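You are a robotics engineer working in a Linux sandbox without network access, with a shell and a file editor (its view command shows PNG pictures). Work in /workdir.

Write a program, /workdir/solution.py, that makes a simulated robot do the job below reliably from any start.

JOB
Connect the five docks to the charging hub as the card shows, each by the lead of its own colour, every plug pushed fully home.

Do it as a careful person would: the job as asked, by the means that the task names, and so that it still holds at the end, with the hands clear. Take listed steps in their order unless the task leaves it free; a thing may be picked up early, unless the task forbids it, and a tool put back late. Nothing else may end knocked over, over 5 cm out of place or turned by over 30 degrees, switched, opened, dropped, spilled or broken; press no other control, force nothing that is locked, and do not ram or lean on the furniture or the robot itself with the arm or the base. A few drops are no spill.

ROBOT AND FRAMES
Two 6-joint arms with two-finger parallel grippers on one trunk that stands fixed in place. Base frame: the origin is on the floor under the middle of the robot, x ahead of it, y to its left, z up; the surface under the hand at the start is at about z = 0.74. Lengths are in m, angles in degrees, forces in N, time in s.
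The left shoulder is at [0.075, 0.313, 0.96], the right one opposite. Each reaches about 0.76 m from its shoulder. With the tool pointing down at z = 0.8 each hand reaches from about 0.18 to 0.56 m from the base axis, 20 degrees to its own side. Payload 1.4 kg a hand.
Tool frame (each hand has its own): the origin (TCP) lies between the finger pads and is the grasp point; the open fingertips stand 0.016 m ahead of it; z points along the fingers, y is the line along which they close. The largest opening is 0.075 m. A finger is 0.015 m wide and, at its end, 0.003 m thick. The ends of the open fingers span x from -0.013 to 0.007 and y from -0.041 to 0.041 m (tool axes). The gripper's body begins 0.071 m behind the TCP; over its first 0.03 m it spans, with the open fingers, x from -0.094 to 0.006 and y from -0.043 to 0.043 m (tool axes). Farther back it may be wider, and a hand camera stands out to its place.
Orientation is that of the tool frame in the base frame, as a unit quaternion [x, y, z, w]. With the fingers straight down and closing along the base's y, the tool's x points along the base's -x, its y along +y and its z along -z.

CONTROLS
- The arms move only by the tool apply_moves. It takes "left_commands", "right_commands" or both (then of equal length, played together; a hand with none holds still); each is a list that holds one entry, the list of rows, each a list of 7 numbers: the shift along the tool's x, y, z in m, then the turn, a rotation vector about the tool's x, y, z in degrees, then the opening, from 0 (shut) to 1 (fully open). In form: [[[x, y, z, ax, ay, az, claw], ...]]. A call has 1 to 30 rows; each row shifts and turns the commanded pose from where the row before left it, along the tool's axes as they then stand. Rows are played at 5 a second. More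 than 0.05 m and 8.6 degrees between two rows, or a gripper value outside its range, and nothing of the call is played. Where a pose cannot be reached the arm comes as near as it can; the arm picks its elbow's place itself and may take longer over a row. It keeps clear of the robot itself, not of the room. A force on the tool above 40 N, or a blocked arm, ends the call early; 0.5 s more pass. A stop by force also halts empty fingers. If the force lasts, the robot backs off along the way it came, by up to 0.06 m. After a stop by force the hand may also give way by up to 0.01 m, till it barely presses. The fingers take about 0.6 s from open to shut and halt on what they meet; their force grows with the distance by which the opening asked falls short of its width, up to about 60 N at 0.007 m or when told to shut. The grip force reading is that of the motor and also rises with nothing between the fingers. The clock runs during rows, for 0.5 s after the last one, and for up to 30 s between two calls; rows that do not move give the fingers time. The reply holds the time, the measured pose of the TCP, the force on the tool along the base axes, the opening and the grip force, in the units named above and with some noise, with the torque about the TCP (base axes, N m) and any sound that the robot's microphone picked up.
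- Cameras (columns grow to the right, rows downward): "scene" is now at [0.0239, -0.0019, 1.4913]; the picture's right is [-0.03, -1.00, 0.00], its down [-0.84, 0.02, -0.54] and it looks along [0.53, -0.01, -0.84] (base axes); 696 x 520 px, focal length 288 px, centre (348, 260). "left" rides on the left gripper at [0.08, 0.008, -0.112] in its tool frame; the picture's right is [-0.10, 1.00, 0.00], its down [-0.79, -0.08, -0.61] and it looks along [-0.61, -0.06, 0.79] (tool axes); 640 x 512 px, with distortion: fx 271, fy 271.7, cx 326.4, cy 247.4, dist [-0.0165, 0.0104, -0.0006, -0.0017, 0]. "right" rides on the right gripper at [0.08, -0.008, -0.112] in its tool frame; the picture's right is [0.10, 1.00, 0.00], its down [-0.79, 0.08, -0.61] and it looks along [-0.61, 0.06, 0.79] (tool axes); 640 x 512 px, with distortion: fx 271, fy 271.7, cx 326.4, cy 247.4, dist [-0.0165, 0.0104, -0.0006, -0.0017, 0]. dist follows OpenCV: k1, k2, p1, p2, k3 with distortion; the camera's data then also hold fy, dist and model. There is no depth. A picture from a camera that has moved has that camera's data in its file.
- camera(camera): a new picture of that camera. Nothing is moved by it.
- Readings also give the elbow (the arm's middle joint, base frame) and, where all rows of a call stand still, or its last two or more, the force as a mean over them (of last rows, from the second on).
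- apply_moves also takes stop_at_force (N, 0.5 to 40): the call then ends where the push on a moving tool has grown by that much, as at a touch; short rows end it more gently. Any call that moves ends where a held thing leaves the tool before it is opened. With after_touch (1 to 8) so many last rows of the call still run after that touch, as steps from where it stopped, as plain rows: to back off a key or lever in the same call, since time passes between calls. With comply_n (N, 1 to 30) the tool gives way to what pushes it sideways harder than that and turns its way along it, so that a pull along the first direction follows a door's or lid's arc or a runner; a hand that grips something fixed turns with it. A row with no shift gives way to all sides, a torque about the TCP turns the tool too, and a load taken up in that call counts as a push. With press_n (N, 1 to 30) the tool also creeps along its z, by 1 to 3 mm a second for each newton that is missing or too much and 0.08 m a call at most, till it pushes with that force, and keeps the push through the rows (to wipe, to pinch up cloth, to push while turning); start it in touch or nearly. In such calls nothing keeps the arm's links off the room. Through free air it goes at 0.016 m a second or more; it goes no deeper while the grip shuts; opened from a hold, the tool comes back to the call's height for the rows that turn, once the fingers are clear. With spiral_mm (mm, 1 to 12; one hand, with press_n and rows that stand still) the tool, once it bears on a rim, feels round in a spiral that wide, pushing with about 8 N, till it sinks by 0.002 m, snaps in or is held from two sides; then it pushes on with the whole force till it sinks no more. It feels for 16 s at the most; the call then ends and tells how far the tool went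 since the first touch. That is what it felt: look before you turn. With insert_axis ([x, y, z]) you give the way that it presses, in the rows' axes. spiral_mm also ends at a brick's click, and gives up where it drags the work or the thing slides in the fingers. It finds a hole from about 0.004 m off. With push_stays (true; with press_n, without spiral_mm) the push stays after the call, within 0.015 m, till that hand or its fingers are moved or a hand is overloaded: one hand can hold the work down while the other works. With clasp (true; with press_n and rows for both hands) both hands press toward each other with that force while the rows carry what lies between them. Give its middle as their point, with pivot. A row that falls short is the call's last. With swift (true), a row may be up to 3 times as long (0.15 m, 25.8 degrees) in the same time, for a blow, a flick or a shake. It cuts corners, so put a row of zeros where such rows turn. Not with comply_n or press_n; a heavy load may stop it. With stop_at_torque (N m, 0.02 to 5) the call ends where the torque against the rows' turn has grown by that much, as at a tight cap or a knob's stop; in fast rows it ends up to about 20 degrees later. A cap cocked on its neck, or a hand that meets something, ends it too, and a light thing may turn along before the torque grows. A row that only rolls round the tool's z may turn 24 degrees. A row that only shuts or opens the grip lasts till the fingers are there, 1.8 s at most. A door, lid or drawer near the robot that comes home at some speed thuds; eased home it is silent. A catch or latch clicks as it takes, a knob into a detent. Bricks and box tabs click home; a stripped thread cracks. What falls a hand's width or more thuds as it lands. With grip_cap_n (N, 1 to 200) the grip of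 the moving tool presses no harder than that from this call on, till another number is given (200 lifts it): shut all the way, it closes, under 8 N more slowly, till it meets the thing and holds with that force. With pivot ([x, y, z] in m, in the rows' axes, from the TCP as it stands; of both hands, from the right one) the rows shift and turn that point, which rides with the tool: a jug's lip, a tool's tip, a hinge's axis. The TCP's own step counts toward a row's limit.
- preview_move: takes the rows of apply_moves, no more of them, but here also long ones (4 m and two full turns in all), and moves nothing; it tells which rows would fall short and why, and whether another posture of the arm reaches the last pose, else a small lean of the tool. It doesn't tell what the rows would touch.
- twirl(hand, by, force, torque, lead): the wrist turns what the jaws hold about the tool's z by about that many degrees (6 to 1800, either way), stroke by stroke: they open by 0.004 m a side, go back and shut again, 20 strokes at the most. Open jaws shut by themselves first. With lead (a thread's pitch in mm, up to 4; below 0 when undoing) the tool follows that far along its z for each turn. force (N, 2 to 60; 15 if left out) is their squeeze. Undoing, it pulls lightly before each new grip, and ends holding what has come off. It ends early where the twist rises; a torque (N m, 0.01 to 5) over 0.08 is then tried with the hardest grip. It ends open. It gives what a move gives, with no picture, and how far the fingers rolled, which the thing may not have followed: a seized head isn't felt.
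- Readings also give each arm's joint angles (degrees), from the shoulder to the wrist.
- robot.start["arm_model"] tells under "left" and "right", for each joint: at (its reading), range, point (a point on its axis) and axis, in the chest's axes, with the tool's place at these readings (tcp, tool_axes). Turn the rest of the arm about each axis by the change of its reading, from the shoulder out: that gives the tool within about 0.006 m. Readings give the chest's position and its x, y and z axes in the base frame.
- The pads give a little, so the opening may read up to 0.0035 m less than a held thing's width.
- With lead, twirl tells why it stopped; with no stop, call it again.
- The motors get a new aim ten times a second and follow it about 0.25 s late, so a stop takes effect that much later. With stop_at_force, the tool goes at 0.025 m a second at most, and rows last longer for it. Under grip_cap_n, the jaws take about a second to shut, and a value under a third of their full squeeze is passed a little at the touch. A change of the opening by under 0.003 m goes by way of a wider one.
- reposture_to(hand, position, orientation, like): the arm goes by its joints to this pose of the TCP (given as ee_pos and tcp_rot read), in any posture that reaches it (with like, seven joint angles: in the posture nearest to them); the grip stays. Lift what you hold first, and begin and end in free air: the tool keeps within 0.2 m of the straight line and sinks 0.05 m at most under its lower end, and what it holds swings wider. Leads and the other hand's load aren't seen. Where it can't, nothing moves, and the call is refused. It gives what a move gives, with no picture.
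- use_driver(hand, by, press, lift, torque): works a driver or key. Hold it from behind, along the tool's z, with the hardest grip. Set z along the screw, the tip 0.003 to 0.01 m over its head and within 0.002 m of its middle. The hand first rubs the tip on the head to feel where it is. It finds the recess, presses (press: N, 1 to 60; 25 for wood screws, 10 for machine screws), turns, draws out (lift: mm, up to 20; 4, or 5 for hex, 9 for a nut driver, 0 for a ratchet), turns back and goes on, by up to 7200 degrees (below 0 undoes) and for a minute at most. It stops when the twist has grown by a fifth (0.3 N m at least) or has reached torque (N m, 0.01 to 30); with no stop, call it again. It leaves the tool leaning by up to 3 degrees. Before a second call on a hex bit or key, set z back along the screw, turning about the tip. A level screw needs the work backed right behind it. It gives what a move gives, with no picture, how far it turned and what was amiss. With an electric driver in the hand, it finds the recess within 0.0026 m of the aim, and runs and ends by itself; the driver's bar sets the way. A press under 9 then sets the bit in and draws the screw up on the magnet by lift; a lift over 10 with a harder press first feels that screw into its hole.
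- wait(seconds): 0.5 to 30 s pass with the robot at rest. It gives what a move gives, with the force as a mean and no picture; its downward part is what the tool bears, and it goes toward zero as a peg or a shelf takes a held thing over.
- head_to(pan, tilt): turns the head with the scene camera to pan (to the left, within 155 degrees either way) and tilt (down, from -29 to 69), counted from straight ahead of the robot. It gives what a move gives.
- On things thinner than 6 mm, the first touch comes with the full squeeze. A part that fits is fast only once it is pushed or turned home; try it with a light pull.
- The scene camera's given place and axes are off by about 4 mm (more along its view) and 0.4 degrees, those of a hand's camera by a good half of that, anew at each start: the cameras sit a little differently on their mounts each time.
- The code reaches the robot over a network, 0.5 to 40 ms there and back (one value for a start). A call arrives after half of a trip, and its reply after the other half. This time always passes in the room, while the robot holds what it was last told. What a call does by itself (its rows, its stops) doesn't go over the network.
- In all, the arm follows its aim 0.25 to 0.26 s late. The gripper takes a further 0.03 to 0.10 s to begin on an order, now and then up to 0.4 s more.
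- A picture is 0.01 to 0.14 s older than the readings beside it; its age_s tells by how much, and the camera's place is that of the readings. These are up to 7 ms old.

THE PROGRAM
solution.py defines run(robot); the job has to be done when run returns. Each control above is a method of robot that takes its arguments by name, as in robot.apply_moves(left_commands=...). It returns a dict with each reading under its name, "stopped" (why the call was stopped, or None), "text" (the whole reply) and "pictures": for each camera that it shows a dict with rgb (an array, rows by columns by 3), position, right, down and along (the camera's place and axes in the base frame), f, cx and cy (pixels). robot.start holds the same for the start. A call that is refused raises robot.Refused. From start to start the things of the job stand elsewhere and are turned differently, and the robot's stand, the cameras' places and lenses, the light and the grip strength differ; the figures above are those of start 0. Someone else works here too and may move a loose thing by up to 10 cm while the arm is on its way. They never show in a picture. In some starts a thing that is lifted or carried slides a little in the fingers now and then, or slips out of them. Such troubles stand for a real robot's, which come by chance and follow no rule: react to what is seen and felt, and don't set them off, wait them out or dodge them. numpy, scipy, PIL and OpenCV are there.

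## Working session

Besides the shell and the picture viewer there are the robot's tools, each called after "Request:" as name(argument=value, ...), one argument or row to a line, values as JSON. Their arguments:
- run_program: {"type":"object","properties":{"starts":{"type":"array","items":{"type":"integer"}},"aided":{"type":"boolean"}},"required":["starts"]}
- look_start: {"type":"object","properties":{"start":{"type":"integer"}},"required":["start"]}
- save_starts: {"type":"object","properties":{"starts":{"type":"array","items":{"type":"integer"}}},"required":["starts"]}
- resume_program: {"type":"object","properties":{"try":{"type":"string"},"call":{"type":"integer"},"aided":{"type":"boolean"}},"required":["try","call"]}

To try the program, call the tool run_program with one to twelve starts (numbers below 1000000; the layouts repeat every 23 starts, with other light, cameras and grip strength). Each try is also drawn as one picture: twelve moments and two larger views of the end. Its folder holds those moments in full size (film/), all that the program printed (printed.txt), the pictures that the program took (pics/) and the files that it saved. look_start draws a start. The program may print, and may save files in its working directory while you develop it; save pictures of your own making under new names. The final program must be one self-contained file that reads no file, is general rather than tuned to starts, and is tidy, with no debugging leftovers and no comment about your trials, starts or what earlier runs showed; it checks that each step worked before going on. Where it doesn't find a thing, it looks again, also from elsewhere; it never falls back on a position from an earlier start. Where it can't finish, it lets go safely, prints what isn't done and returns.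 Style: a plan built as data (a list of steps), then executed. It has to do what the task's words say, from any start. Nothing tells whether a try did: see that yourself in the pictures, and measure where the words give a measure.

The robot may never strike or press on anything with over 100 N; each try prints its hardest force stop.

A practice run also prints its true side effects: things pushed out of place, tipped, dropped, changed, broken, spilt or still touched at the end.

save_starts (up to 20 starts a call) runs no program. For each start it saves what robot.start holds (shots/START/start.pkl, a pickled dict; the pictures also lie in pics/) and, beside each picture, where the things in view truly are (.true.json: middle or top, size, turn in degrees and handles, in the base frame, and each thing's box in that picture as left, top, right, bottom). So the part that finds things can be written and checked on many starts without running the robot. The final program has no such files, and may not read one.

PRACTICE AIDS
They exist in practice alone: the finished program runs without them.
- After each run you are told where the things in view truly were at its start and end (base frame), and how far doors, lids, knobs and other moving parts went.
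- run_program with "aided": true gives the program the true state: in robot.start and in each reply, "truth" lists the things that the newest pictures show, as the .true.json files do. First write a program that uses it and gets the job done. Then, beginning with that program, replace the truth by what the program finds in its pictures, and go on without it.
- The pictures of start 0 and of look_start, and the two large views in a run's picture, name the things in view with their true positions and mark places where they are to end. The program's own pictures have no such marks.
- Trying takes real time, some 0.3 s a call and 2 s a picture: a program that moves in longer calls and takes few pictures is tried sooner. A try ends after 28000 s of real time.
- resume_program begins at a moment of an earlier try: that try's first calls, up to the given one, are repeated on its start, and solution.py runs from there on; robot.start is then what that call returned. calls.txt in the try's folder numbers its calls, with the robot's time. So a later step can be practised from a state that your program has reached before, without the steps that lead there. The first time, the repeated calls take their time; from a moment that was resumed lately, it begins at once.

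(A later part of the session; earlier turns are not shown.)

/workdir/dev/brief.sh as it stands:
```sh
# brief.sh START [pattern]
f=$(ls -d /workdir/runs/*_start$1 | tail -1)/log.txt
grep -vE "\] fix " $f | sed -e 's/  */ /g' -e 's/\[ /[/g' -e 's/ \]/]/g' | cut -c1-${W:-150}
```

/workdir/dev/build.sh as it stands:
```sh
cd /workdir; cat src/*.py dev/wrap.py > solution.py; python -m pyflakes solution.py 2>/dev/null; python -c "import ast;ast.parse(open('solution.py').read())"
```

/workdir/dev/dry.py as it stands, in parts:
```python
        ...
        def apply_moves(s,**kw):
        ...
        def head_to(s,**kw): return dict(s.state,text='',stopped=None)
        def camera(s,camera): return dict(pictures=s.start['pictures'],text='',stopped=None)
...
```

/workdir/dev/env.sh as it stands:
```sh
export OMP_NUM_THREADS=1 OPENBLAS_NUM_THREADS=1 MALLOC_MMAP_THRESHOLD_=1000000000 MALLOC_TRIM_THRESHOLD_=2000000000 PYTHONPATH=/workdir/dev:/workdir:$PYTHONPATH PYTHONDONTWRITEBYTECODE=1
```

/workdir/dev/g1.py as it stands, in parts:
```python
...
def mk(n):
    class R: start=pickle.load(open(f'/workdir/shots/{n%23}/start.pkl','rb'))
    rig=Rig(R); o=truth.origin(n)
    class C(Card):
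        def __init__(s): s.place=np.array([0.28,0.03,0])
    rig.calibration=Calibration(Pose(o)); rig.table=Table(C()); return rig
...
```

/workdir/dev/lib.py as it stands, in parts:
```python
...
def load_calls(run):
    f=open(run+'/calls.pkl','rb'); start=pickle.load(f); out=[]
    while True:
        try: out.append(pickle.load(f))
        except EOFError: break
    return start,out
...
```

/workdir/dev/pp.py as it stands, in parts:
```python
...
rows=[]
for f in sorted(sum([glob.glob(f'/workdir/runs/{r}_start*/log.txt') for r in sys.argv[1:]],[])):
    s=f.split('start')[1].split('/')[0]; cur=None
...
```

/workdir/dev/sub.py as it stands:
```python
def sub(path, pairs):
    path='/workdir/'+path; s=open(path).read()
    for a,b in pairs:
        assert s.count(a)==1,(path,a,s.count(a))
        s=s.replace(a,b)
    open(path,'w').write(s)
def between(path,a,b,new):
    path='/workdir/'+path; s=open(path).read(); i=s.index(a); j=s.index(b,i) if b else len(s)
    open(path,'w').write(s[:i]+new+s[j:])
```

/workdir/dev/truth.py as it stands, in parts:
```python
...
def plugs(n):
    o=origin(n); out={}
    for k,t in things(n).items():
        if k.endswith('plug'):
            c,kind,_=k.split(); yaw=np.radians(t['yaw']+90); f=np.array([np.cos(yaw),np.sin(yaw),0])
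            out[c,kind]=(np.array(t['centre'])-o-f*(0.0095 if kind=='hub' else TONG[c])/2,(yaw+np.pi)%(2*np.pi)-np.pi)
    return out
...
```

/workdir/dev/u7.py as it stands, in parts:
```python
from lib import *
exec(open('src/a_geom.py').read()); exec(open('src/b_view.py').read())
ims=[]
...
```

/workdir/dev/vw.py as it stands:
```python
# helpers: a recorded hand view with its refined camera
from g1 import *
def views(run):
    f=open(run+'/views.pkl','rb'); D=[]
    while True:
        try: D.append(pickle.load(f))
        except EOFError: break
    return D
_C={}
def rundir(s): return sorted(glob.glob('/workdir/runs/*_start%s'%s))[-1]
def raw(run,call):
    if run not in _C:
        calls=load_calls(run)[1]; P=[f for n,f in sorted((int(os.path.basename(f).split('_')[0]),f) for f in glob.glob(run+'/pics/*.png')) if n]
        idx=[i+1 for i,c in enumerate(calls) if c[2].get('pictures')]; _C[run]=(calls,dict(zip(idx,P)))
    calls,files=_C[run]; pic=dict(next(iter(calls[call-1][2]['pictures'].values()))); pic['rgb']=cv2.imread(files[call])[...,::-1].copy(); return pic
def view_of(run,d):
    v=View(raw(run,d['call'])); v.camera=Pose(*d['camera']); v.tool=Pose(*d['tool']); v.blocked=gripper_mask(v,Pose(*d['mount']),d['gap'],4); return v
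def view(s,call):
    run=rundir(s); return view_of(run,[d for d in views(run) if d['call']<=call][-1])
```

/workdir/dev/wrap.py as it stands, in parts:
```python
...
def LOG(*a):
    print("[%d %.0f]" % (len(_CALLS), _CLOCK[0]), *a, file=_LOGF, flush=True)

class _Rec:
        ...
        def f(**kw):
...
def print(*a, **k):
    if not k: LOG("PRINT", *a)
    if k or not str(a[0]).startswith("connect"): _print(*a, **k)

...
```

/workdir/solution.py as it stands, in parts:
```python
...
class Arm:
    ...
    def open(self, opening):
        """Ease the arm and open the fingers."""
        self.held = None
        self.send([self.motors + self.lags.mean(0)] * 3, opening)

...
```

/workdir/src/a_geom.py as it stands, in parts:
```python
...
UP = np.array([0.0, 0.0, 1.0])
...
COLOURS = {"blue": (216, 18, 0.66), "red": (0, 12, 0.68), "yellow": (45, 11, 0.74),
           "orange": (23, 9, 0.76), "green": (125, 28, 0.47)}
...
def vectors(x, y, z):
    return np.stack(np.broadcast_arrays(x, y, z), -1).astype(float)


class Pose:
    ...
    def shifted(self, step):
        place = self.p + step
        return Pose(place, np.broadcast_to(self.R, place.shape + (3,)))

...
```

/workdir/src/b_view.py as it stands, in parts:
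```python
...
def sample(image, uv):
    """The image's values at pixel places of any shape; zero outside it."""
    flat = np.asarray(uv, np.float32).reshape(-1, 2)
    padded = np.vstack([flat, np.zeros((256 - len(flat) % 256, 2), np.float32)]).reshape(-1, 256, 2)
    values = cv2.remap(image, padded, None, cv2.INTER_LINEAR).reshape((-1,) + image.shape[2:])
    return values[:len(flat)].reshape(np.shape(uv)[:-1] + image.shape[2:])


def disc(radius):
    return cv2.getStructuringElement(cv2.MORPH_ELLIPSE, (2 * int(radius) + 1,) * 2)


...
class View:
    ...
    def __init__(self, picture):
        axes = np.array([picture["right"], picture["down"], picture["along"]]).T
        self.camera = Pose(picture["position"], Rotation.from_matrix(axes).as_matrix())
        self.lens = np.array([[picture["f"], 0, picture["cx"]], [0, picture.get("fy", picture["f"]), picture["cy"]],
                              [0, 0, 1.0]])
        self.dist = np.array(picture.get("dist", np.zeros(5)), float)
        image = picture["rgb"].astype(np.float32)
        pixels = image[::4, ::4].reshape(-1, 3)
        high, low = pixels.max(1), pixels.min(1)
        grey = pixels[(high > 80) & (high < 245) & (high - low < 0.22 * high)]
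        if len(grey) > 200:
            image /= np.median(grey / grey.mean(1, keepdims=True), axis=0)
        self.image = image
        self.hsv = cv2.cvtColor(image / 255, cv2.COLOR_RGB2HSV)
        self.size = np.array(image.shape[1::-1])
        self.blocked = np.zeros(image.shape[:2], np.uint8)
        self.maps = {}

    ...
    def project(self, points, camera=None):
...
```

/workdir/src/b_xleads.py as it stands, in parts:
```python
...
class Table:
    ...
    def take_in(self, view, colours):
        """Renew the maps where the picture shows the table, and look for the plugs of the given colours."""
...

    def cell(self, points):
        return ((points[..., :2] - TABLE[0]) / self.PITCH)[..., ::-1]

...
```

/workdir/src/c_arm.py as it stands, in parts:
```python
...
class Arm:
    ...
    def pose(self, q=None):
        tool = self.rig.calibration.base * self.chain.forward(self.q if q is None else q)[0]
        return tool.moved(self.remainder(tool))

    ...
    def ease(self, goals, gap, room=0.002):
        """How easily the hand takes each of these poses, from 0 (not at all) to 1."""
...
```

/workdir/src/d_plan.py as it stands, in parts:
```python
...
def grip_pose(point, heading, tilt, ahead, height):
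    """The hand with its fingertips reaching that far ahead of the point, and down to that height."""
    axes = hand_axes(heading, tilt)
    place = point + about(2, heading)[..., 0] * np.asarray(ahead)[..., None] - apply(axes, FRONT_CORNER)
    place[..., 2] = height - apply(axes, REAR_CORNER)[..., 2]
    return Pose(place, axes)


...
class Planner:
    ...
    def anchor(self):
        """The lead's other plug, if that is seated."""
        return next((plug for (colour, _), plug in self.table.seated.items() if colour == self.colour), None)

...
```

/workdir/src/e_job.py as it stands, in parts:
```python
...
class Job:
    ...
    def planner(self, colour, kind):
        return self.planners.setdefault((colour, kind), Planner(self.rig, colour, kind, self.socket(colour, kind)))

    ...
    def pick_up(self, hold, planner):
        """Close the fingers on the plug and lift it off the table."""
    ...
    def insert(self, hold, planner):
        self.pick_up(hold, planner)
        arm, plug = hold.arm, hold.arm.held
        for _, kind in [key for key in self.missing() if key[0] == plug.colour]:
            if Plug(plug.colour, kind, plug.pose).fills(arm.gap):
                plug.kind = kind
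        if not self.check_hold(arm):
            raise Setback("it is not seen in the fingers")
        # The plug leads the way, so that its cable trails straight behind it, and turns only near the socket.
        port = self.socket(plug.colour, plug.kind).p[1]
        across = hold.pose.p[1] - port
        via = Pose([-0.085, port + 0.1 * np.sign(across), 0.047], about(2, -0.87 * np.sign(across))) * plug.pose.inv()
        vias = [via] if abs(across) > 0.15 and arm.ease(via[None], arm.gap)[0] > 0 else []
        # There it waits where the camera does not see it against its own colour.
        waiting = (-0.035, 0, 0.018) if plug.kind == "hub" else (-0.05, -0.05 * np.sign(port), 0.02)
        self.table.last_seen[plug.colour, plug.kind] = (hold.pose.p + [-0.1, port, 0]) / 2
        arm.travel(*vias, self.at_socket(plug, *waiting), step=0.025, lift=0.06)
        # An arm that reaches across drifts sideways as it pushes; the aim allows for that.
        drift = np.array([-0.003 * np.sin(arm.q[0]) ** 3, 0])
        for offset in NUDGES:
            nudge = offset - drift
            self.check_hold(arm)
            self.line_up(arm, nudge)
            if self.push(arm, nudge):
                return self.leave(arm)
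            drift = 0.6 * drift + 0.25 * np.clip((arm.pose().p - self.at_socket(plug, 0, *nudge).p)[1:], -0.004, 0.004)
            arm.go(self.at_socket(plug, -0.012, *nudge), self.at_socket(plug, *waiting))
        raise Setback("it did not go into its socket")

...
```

```bash
cd /workdir/dev && . ./env.sh && W=170 sh brief.sh 151 | head -40; python - <<'EOF'
from vw import *
for s in (151,155): print(s,[d['call'] for d in views(rundir(s))][:22])
EOF
```

```text
[9 19] seen 4 oh96(28,-307,z6,a85) od94(111,-314,z6,a85)
[11 23] seen 3 oh96(28,-307,z6,a85) od94(111,-314,z6,a85) gh92(-138,-260,z6,a80) gd91(-56,-275,z6,a80)
[17 37] seen 1 rh90(128,370,z5,a-113) rd87(203,339,z6,a-111) oh96(28,-307,z6,a85) od94(111,-314,z6,a85) gh92(-138,-260,z6,a80) gd91(-56,-275,z6,a80)
[19 42] seen 0 bh93(-113,270,z6,a-80) bd91(-31,286,z6,a-79) rh90(128,370,z5,a-113) rd87(203,339,z6,a-111) yh89(-147,408,z5,a-108) yd88(-67,383,z6,a-107) oh96(28,-307,z6,a
[21 51] hover insert bd95(-31,286,z5,a-79) bh93(-113,270,z6,a-79) [-0.1401 -0.2506 -2.0362]
[21 51] HOLD blue hub insert left cost 0.0 [-0.1153 0.2826 0.0185] tilt 25 heading -79 None
[22 55] close [0.5 -1.1 1.3]
[23 56] down 0.004 [-1.4 -0.6 -1.4] [-1.0, 0.3, 7.2]
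[24 58] took gap 17.2 [-1.9631 -0.7556 -1.402] height -0.4 plug z 5.9
[26 59] held 0 fit 0.54 [0.2 0.3 0.2] [0.1 -0. -0.3] front 6.2 rear z -6.0 | free 0.54 [-1.6 0.3 1.1]
[28 63] held 0 fit 0.72 [-0.9 -0.2 0.4] [0.1 1.7 -0.2] front 7.0 rear z -6.7 | free 0.74 [-1.6 -0.2 0.9]
[31 67] close [-2.8 0.3 -0.8]
[32 71] heard: snap
[32 71] push 15 [7.7 -0.5 -2.] [1.2 1.2] tongue 9.5
[32 71] SEATED blue hub
[36 77] seen 0 bd80(-32,250,z6,a-21) rh90(128,370,z5,a-113) rd87(203,339,z6,a-111) ydS77(-90,239,z7,a-45) oh96(28,-307,z6,a85) od94(111,-314,z6,a85) gh92(-138,-260,z6,a80
[38 82] hover insert bd93(-32,250,z6,a-21) [-0.9616 -0.4266 -0.1657]
[38 82] HOLD blue dock insert left cost 0.3 [-0.0442 0.2543 0.0184] tilt 30 heading -21 None
[39 85] close [0.9 -0.3 2.3]
[40 86] down 0.004 [-2.1 -0.1 -0.9] [-1.9, 0.5, 6.8]
[41 88] took gap 12.9 [-1.3821 -1.4645 -0.9025] height 0.1 plug z 5.6
[43 89] held 0 fit 0.69 [0.2 0.2 0.3] [0.1 0.1 -0.3] front 5.0 rear z -6.1 | free 0.72 [-0.9 0.2 0.9]
[45 91] held 0 fit 0.76 [-0. -0.2 -0.1] [0.1 0.5 0.5] front 5.0 rear z -6.2 | free 0.76 [-0. -0.2 -0.]
[48 95] close [-0.6 0.1 -1.4]
[50 97] close [-1.5 -0.2 0.4]
[51 101] heard: snap
[51 101] push 15 [4.8 -0.9 -1.9] [0.2 1.2] tongue 6.5
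[51 101] SEATED blue dock
[55 107] seen 0 rh90(128,370,z5,a-113) rd87(203,339,z6,a-111) ydS80(-92,237,z7,a-48) oh96(28,-307,z6,a85) od94(111,-314,z6,a85) gh92(-138,-260,z6,a80) gd91(-56,-275,z6,a8
[57 110] seen 2 rh90(128,370,z5,a-113) rd87(203,339,z6,a-111) ydS88(-92,238,z7,a-46) oh96(28,-307,z6,a85) od94(111,-314,z6,a85) gh92(-138,-260,z6,a80) gd91(-56,-275,z6,a8
[59 115] seen 1 rh92(128,370,z5,a-113) rd89(204,338,z5,a-113) ydS88(-92,238,z7,a-46) oh96(28,-307,z6,a85) od94(111,-314,z6,a85) gh92(-138,-260,z6,a80) gd91(-56,-275,z6,a8
[62 123] seen 5 rh92(128,370,z5,a-113) rd89(204,338,z5,a-113) ydS88(-92,238,z7,a-47) od94(111,-314,z6,a85) oh96(28,-308,z6,a85) gd91(-56,-276,z6,a79) gh92(-138,-260,z6,a7
[64 130] seen 3 rh92(128,370,z5,a-113) rd89(204,338,z5,a-113) ydS88(-92,238,z7,a-47) od94(111,-314,z6,a85) oh96(28,-308,z6,a85) gh93(-138,-260,z6,a80) gd91(-56,-276,z6,a7
[66 134] seen 4 rh92(128,370,z5,a-113) rd89(204,338,z5,a-113) ydS88(-92,238,z7,a-47) oh96(28,-307,z6,a85) od95(111,-314,z6,a85) gh93(-138,-260,z6,a80) gd91(-56,-276,z6,a7
[69 144] hover rake ydS88(-92,238,z7,a-47) [-5.4895 0.2676 -2.0673]
[69 144] HOLD yellow hub rake left cost 5.0 [-0.1772 0.3109 0.0173] tilt 32 heading -49 [-0.0519 0.5209 0.0174]
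[70 147] close [1.4 0.2 0.2]
[71 148] down 0.004 [-0.4 0.9 -0.4] [-7.0, 3.8, 21.0]
[72 154] heard: pop
[72 154] raked [-75.8871 -84.9226 -3.1503] [-6.8, -11.7, 15.6]
151 [7, 9, 11, 15, 17, 19, 21, 26, 28, 30, 36, 38, 43, 45, 47, 55, 57, 59, 62, 64, 66, 69]
155 [7, 9, 11, 15, 17, 19, 21, 26, 28, 30, 40, 42, 48, 50, 52, 58, 60, 62, 65, 67, 69, 72]
```

```bash
cd /workdir/dev && . ./env.sh && python show.py 0.75 4 - 151:21 26 28 36 155:19 26 28 40 && ls ../runs/015_start151/film
```

```text
00_0s.png
01_37s.png
02_94s.png
03_139s.png
04_229s.png
05_331s.png
06_527s.png
07_727s.png
08_903s.png
09_1057s.png
10_1306s.png
11_1501s.png
```

View /workdir/dev/v.png

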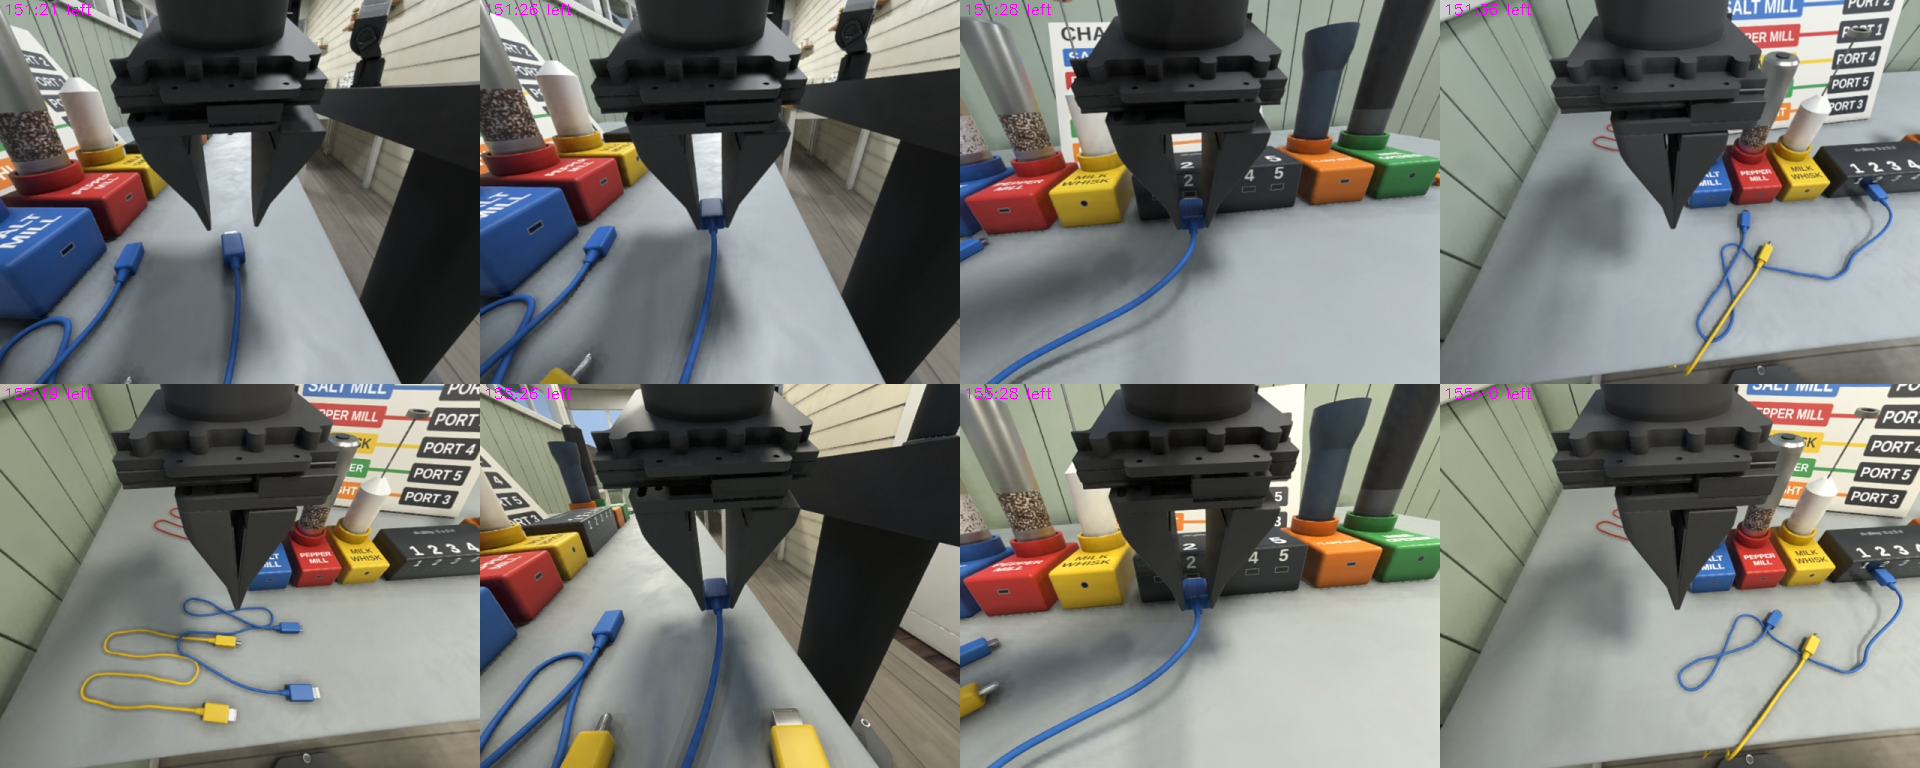

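```bash
cd /workdir/dev && . ./env.sh && python - <<'EOF'
from vw import *
st,calls=load_calls(rundir(155))
n,kw,r=calls[26]
rows=kw['left_commands'][0]; print(n,len(rows))
src='''
ROWS=%r
def run(robot):
    robot.head_to(pan=35,tilt=66)
    robot.camera(camera="scene")
    for i in range(0,len(ROWS),2):
        robot.apply_moves(left_commands=[ROWS[i:i+2]])
        robot.camera(camera="scene")
'''%([[round(v,5) for v in r] for r in rows],)
open('/workdir/solution.py','w').write(src)
EOF
sed -n 24,30p ../runs/015_start155/calls.txt | cut -c1-150
```

```text
apply_moves 22
24 55.3 s apply_moves
25 56.6 s apply_moves
26 56.6 s camera
27 61.7 s apply_moves
28 61.7 s camera
29 63.8 s apply_moves
30 63.8 s camera
```

Request:
resume_program(
  try="015_start155",
  call=26,
)

```text
start 155: the program ran to its end; ended at 68 s after 24 calls; force stops 0; side effects: blue charge lead a is still touched; picture: runs/016_start155/film.png
truly, at the start (base frame, m): blue charging lead middle [0.415, 0.256, 0.743]; blue hub plug middle [0.324, 0.169, 0.746], turned 174.0 degrees; blue dock plug middle [0.407, 0.162, 0.746], turned 174.0 degrees; red charging lead middle [0.675, 0.321, 0.742]; red hub plug middle [0.587, 0.251, 0.746], turned 150.0 degrees; yellow charging lead middle [0.374, 0.364, 0.742]; yellow hub plug middle [0.312, 0.271, 0.746], turned 169.0 degrees; yellow dock plug middle [0.395, 0.254, 0.746], turned 169.0 degrees; green charging lead middle [0.444, -0.578, 0.742]; green hub plug middle [0.409, -0.471, 0.746], turned -3.0 degrees; green dock plug middle [0.492, -0.476, 0.746], turned -3.0 degrees; orange charging lead middle [0.56, -0.531, 0.743]; orange hub plug middle [0.513, -0.418, 0.746], turned -13.0 degrees; orange dock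 plug middle [0.594, -0.438, 0.746], turned -13.0 degrees; cordless flashlight middle [0.559, -0.262, 0.854], turned -90.0 degrees; cordless wine opener middle [0.559, -0.342, 0.875], turned -90.0 degrees
truly, at the end (base frame, m): blue charging lead middle [0.389, 0.124, 0.749]; blue hub plug middle [0.425, -0.086, 0.785], turned -91.0 degrees; blue dock plug middle [0.415, 0.112, 0.746], turned -157.0 degrees; red charging lead middle [0.675, 0.321, 0.742]; red hub plug middle [0.587, 0.251, 0.746], turned 150.0 degrees; yellow charging lead middle [0.334, 0.211, 0.664]; yellow hub plug middle [0.321, 0.167, 0.412], turned 8.0 degrees; yellow dock plug middle [0.392, 0.085, 0.746], turned -176.0 degrees; green charging lead middle [0.444, -0.578, 0.742]; green hub plug middle [0.409, -0.471, 0.746], turned -3.0 degrees; green dock plug middle [0.492, -0.476, 0.746], turned -3.0 degrees; orange charging lead middle [0.56, -0.531, 0.743]; orange hub plug middle [0.513, -0.418, 0.746], turned -13.0 degrees; orange dock plug middle [0.594, -0.438, 0.746], turned -13.0 degrees; cordless milk whisk middle [0.559, 0.022, 0.872], turned -90.0 degrees; cordless flashlight middle [0.559, -0.262, 0.854], turned -90.0 degrees
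```

```bash
cd /workdir/runs/016_start155 && . ../../dev/env.sh && ls pics | head -40 && python - <<'EOF'
import glob,cv2,numpy as np
F=[f for f in sorted(glob.glob('pics/*scene.png')) if not f.startswith('pics/000')]
ims=[cv2.resize(cv2.imread(f)[130:400,200:560],None,fx=1.3,fy=1.3,interpolation=cv2.INTER_CUBIC) for f in F][:12]
cv2.imwrite('/workdir/dev/v.png',np.vstack([np.hstack(ims[i:i+4]) for i in range(0,12,4)]))
EOF
```

```text
034_left.json
034_left.png
036_scene.json
036_scene.png
038_scene.json
038_scene.png
040_scene.json
040_scene.png
042_scene.json
042_scene.png
044_scene.json
044_scene.png
046_scene.json
046_scene.png
048_scene.json
048_scene.png
050_scene.json
050_scene.png
052_scene.json
052_scene.png
054_scene.json
054_scene.png
056_scene.json
056_scene.png
058_scene.json
058_scene.png
```

View /workdir/dev/v.png

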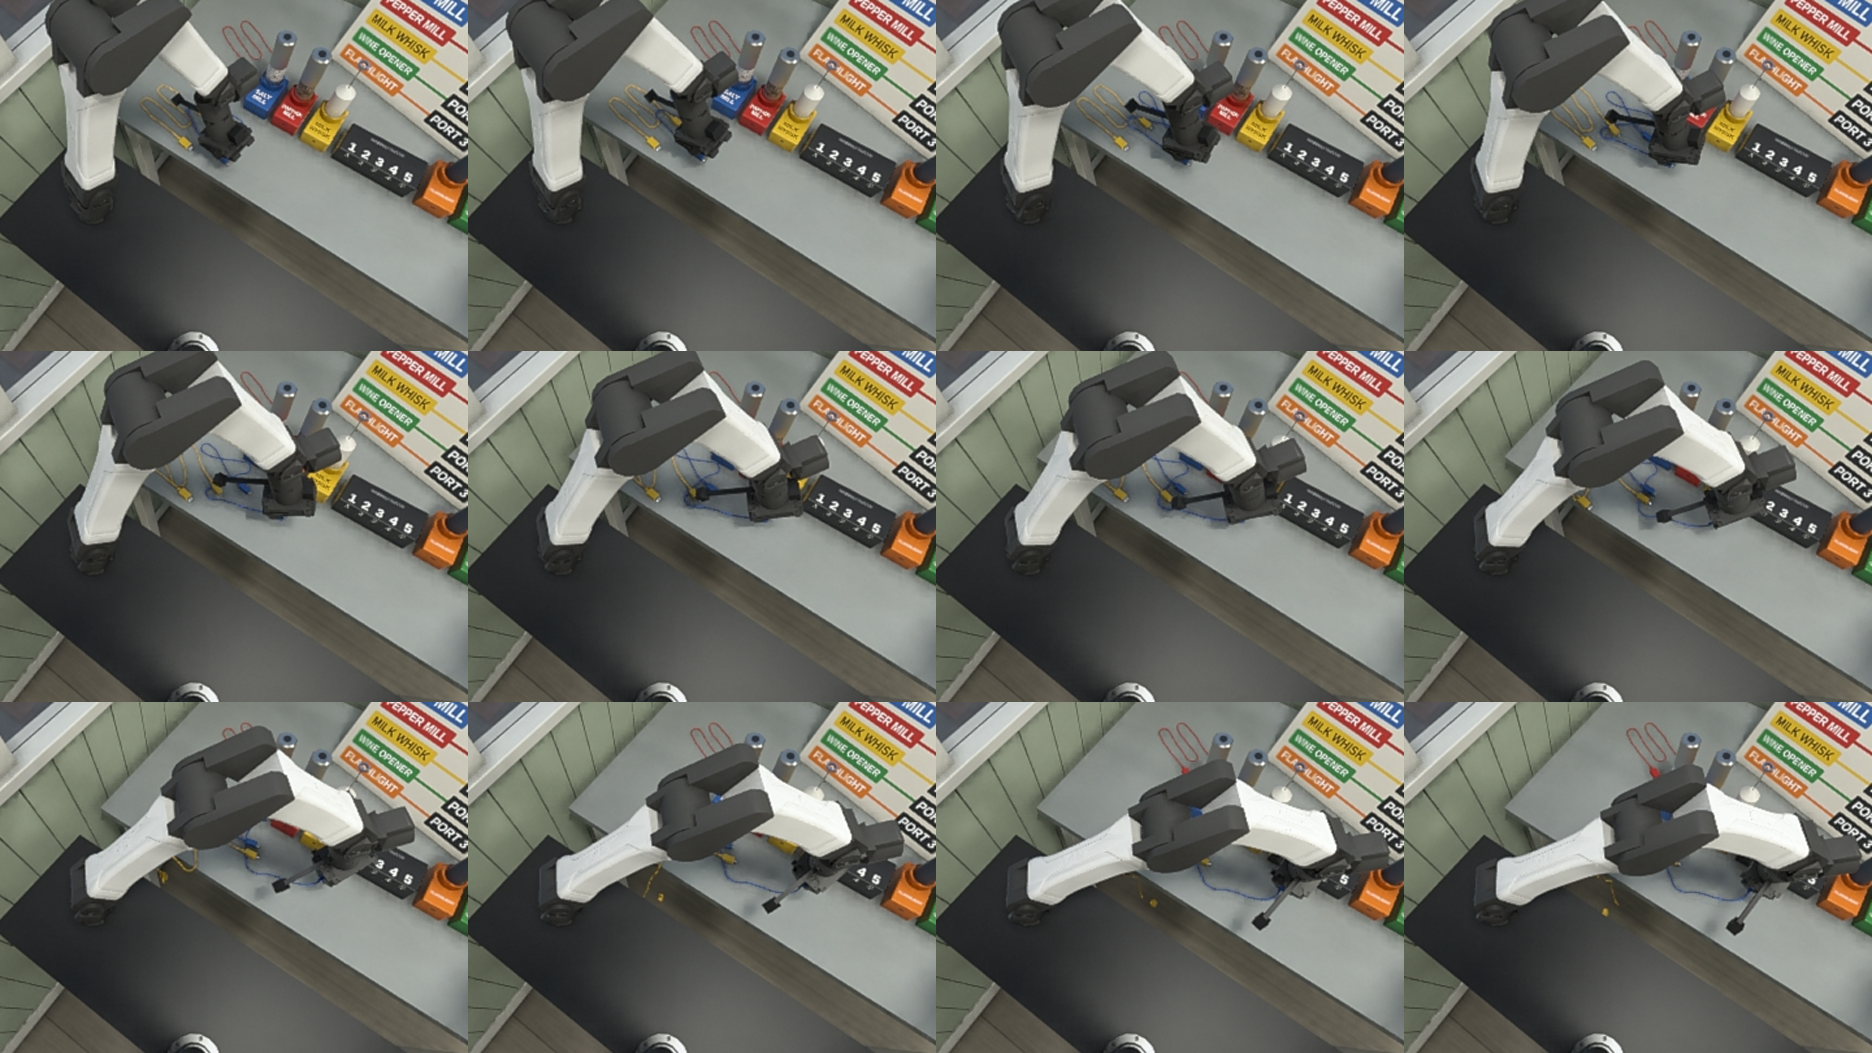

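```bash
cd /workdir/dev && . ./env.sh && python - <<'EOF'
from vw import *
ims=[]
for s in (139,142,146,148,149,151,152,155):
    run=rundir(s); D=views(run); 
    L=[l for l in open(run+'/log.txt') if '] seen 0' in l][0]; call=int(L[1:].split()[0])
    v=view(s,call)
    x,y=np.meshgrid(np.arange(0.08,-0.22,-0.0008),np.arange(0.58,0.2,-0.0008),indexing='ij')
    im=np.clip(sample(v.image,v.project(vectors(x,y,0.003))),0,255).astype(np.uint8)[...,::-1].copy()
    first=[l.split()[3] for l in open(run+'/log.txt') if '] HOLD' in l][0]
    cv2.putText(im,'%d L%d %s'%(s,s%23,first),(3,14),0,0.5,(255,0,255),1); ims.append(im)
cv2.imwrite('v.png',np.vstack([np.hstack(ims[i:i+4]) for i in (0,4)]))
EOF
```

```text
Traceback (most recent call last):
  File "<stdin>", line 4, in <module>
  File "/workdir/dev/vw.py", line 4, in views
    f=open(run+'/views.pkl','rb'); D=[]
FileNotFoundError: [Errno 2] No such file or directory: '/workdir/runs/016_start155/views.pkl'
```

View /workdir/dev/v.png

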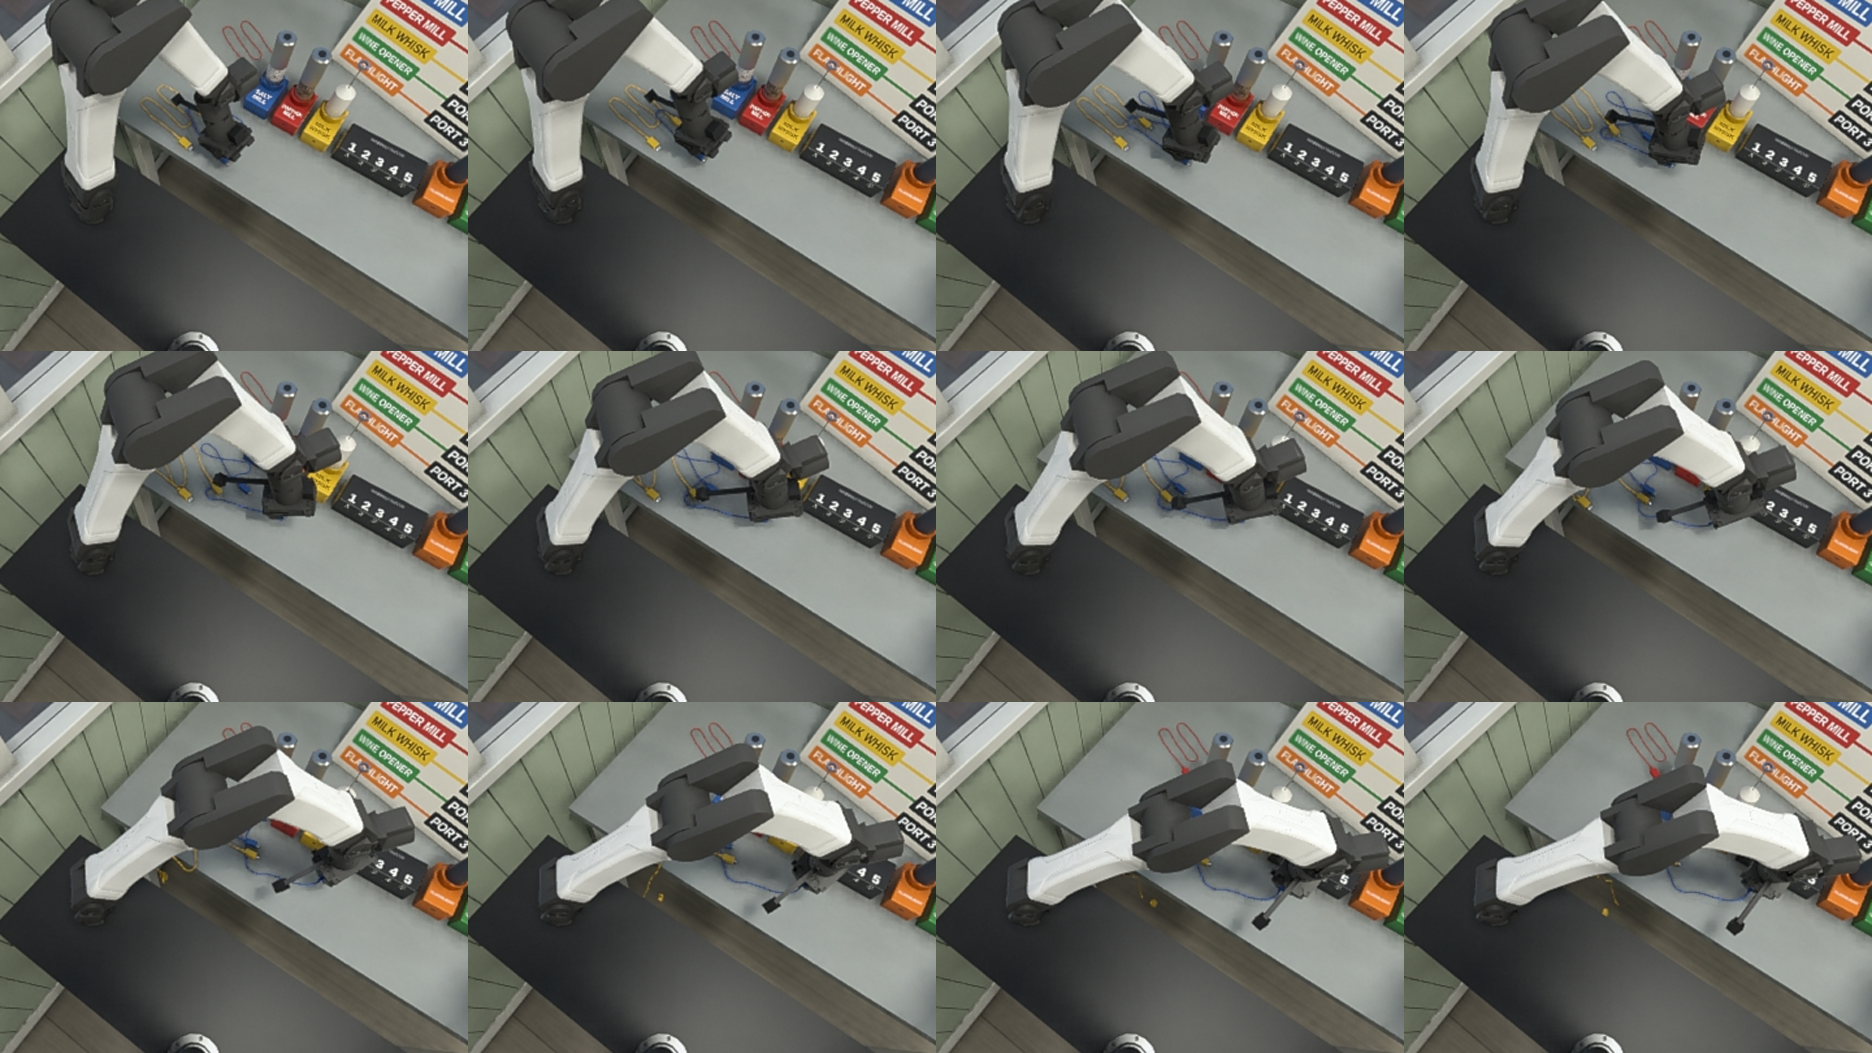

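```bash
cd /workdir/dev && . ./env.sh && mv ../runs/016_start155 ../runs/016_exp155 && python - <<'EOF'
from vw import *
ims=[]
for s in (139,142,146,148,149,151,152,155):
    run=rundir(s); D=views(run); 
    L=[l for l in open(run+'/log.txt') if '] seen 0' in l][0]; call=int(L[1:].split()[0])
    v=view(s,call)
    x,y=np.meshgrid(np.arange(0.08,-0.22,-0.001),np.arange(0.58,0.2,-0.001),indexing='ij')
    im=np.clip(sample(v.image,v.project(vectors(x,y,0.003))),0,255).astype(np.uint8)[...,::-1].copy()
    first=[l.split()[3] for l in open(run+'/log.txt') if '] HOLD' in l][0]
    cv2.putText(im,'%d L%d %s'%(s,s%23,first),(3,14),0,0.5,(255,0,255),1); ims.append(im)
cv2.imwrite('v2.png',np.vstack([np.hstack(ims[i:i+4]) for i in (0,4)]))
EOF
```

```text
(no output)
```

View /workdir/dev/v2.png

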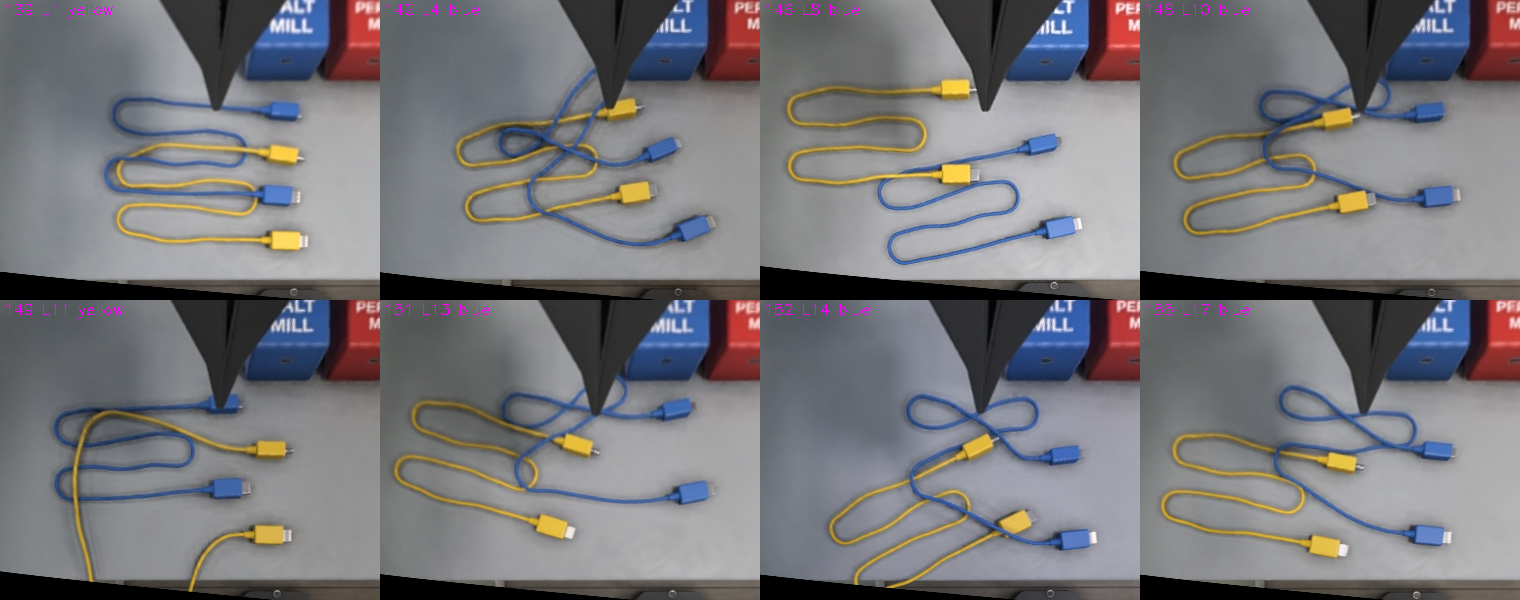

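```bash
cd /workdir && . dev/env.sh && mkdir -p old/v15 && cp src/*.py old/v15/ && python - <<'EOF'
from sub import *
sub('src/b_view.py',[('''        self.hsv = cv2.cvtColor(image / 255, cv2.COLOR_RGB2HSV)
''','''        self.hsv = cv2.cvtColor(image / 255, cv2.COLOR_RGB2HSV)
        # Where the red is overexposed, warm colours read too yellow.
        self.hsv[..., 0] -= 6 * np.clip((picture["rgb"][..., 0] - 244.0) / 8, 0, 1)
''')])
sub('src/b_xleads.py',[('''    def cell(self, points):''','''    def crossed(self, colour):
        """Does this lead's cable cross that of another loose lead?"""
        return any((cv2.dilate(self.cables[other], disc(1)) * self.cables[colour]).sum() > 2
                   for other in COLOURS if other != colour and self.plugs[other])

    def cell(self, points):''')])
sub('src/e_job.py',[('''        self.pick_up(hold, planner)
        arm, plug = hold.arm, hold.arm.held
''','''        crossed = self.table.crossed(planner.colour) and not planner.anchor()
        self.pick_up(hold, planner)
        arm, plug = hold.arm, hold.arm.held
'''),
('''        vias = [via] if abs(across) > 0.15 and arm.ease(via[None], arm.gap)[0] > 0 else []
''','''        # A cable that lies across another lead is lifted off it first, or it would drag that one along.
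        above = hold.pose.shifted(0.17 * UP)
        vias = [pose for pose, wanted in ((above, crossed), (via, abs(across) > 0.15)) if wanted and arm.ease(pose[None], arm.gap)[0] > 0]
        LOG("vias", crossed, len(vias))
''')])
EOF
cd dev; python - <<'EOF'
from vw import *
v=view(159,19)
t=mk(159).table; t.take_in(v,COLOURS); print([(p.colour,p.kind,round(p.fit,2),p.pose.p.round(3)) for p in sum(t.plugs.values(),[])])
for s in list(range(138,161)):
    run=sorted(glob.glob('/workdir/runs/01[35]_start%d'%s))[-1]; D=views(run); rig=mk(s); t=rig.table
    L=[int(l[1:].split()[0]) for l in open(run+'/log.txt') if '] seen ' in l][:4]
    for c in L: t.take_in(view_of(run,[d for d in D if d['call']==c][0]),COLOURS)
    P=truth.plugs(s); out=[]
    for (c,k),(p,y) in P.items():
        q=t.plug(c,k); out.append(c[0]+k[0]+('--' if q is None else '%.0f'%(q.fit*100)))
    ov={a[0]+b[0]:round(float((cv2.dilate(t.cables[b],disc(1))*t.cables[a]).sum()),1) for a,b in (('blue','yellow'),('blue','red'),('green','orange'),('red','yellow'))}
    q=t.plug('blue','hub'); hp=grip_pose(q.pose.p[None],np.array([q.pose.yaw]),np.radians([25]),np.array([0.006]),0.001) if q else None
    print(s,s%23,' '.join(out),{k:v for k,v in ov.items() if v>0.3},q and [float(rig.arms['left'].ease(hp.shifted(h*UP),0.017)[0].round(2)) for h in (0.12,0.17,0.22)])
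EOF
```

```text
[('blue', 'dock', np.float64(0.88), array([0.053, 0.431, 0.006])), ('blue', 'hub', np.float64(0.74), array([-0.031,  0.437,  0.006])), ('red', 'hub', np.float64(0.69), array([0.108, 0.449, 0.005])), ('yellow', 'hub', np.float64(0.85), array([-0.086,  0.394,  0.005]))]
138 0 bh85 bd85 rh79 rd80 yh79 yd89 gh94 gd92 oh94 od92 {} [0.25, 0.0, 0.0]
139 1 bh89 bd90 rh87 rd88 yh87 yd90 gh92 gd68 oh73 od66 {'by': 5.0} [1.0, 1.0, 0.66]
140 2 bh71 bd91 rh92 yh84 yd92 gh84 gd89 oh93 od94 {} [1.0, 0.42, 0.0]
141 3 bh92 bd92 rd84 yh88 yd91 gh85 gd88 oh96 od94 {} [0.0, 0.0, 0.0]
142 4 bh92 bd94 rh81 rd80 yh77 yd66 gh90 gd77 oh94 od94 {'by': 19.4} [1.0, 1.0, 1.0]
143 5 bh90 bd87 yh77 yd90 gh91 gd-- oh93 od89 {'br': 0.4, 'go': 0.5} [0.0, 0.0, 0.0]
144 6 bh93 bd93 rh91 rd88 yh88 yd87 gh91 gd89 oh89 od94 {} [1.0, 0.67, 0.0]
145 7 bh92 bd93 rh92 rd94 yh89 yd86 gh93 gd93 oh87 od95 {'go': 0.9} [1.0, 1.0, 1.0]
146 8 bh86 bd94 rh90 yh82 yd83 gh62 gd70 oh71 od68 {'by': 7.8} [1.0, 1.0, 1.0]
147 9 bh90 bd86 rh80 rd-- yh90 yd86 gh63 gd65 oh94 od61 {} [1.0, 0.93, 0.13]
148 10 bh93 bd94 rh90 rd80 yh81 yd88 gh60 gd68 oh56 od61 {'by': 7.9} [1.0, 1.0, 1.0]
149 11 bh91 bd-- rh93 rd92 yh85 yd92 gh91 gd91 oh55 od60 {'by': 12.9} [1.0, 1.0, 0.88]
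150 12 bh93 bd93 rh91 rd93 yh87 yd92 gh82 gd66 oh95 od92 {'br': 2.6} [1.0, 0.7, 0.0]
151 13 bh93 bd91 rh90 yh89 yd88 gh92 gd91 oh96 od94 {'by': 5.8} [1.0, 1.0, 1.0]
152 14 bh92 bd95 rh92 rd92 yh79 yd91 gh92 gd88 {'by': 7.4} [1.0, 1.0, 1.0]
153 15 bh80 bd89 rh85 rd85 yh88 yd91 gh94 gd94 oh93 {} [0.0, 0.0, 0.0]
154 16 bh92 bd92 rh91 rd89 yh90 yd92 gh92 gd90 oh94 od91 {} [0.27, 0.27, 0.0]
155 17 bh86 bd94 rh93 yh89 yd94 gh93 gd86 oh89 od90 {'by': 4.4, 'go': 0.6} [1.0, 1.0, 1.0]
156 18 bh94 bd92 rh94 rd91 yh89 yd90 gh89 gd90 oh93 od92 {} [1.0, 0.88, 0.08]
157 19 bh70 bd92 rh85 rd83 yh76 yd81 gh91 gd74 oh92 od89 {} [0.0, 0.0, 0.0]
158 20 bh88 bd93 rh90 rd88 yh82 yd91 gh91 gd61 oh54 od62 {} [0.0, 0.0, 0.0]
159 21 bh74 bd90 rh92 rd90 yh85 yd-- gh91 gd92 oh89 od87 {} [0.47, 0.28, 0.0]
160 22 bh86 bd91 rh80 yh83 yd88 gh94 gd93 oh60 od88 {'go': 0.7} [0.0, 0.0, 0.0]
```

```bash
cd /workdir && . dev/env.sh && sed -i 's/^_CAP = .*/_CAP = 215/' dev/wrap.py && sh dev/build.sh
```

```text
(no output)
```

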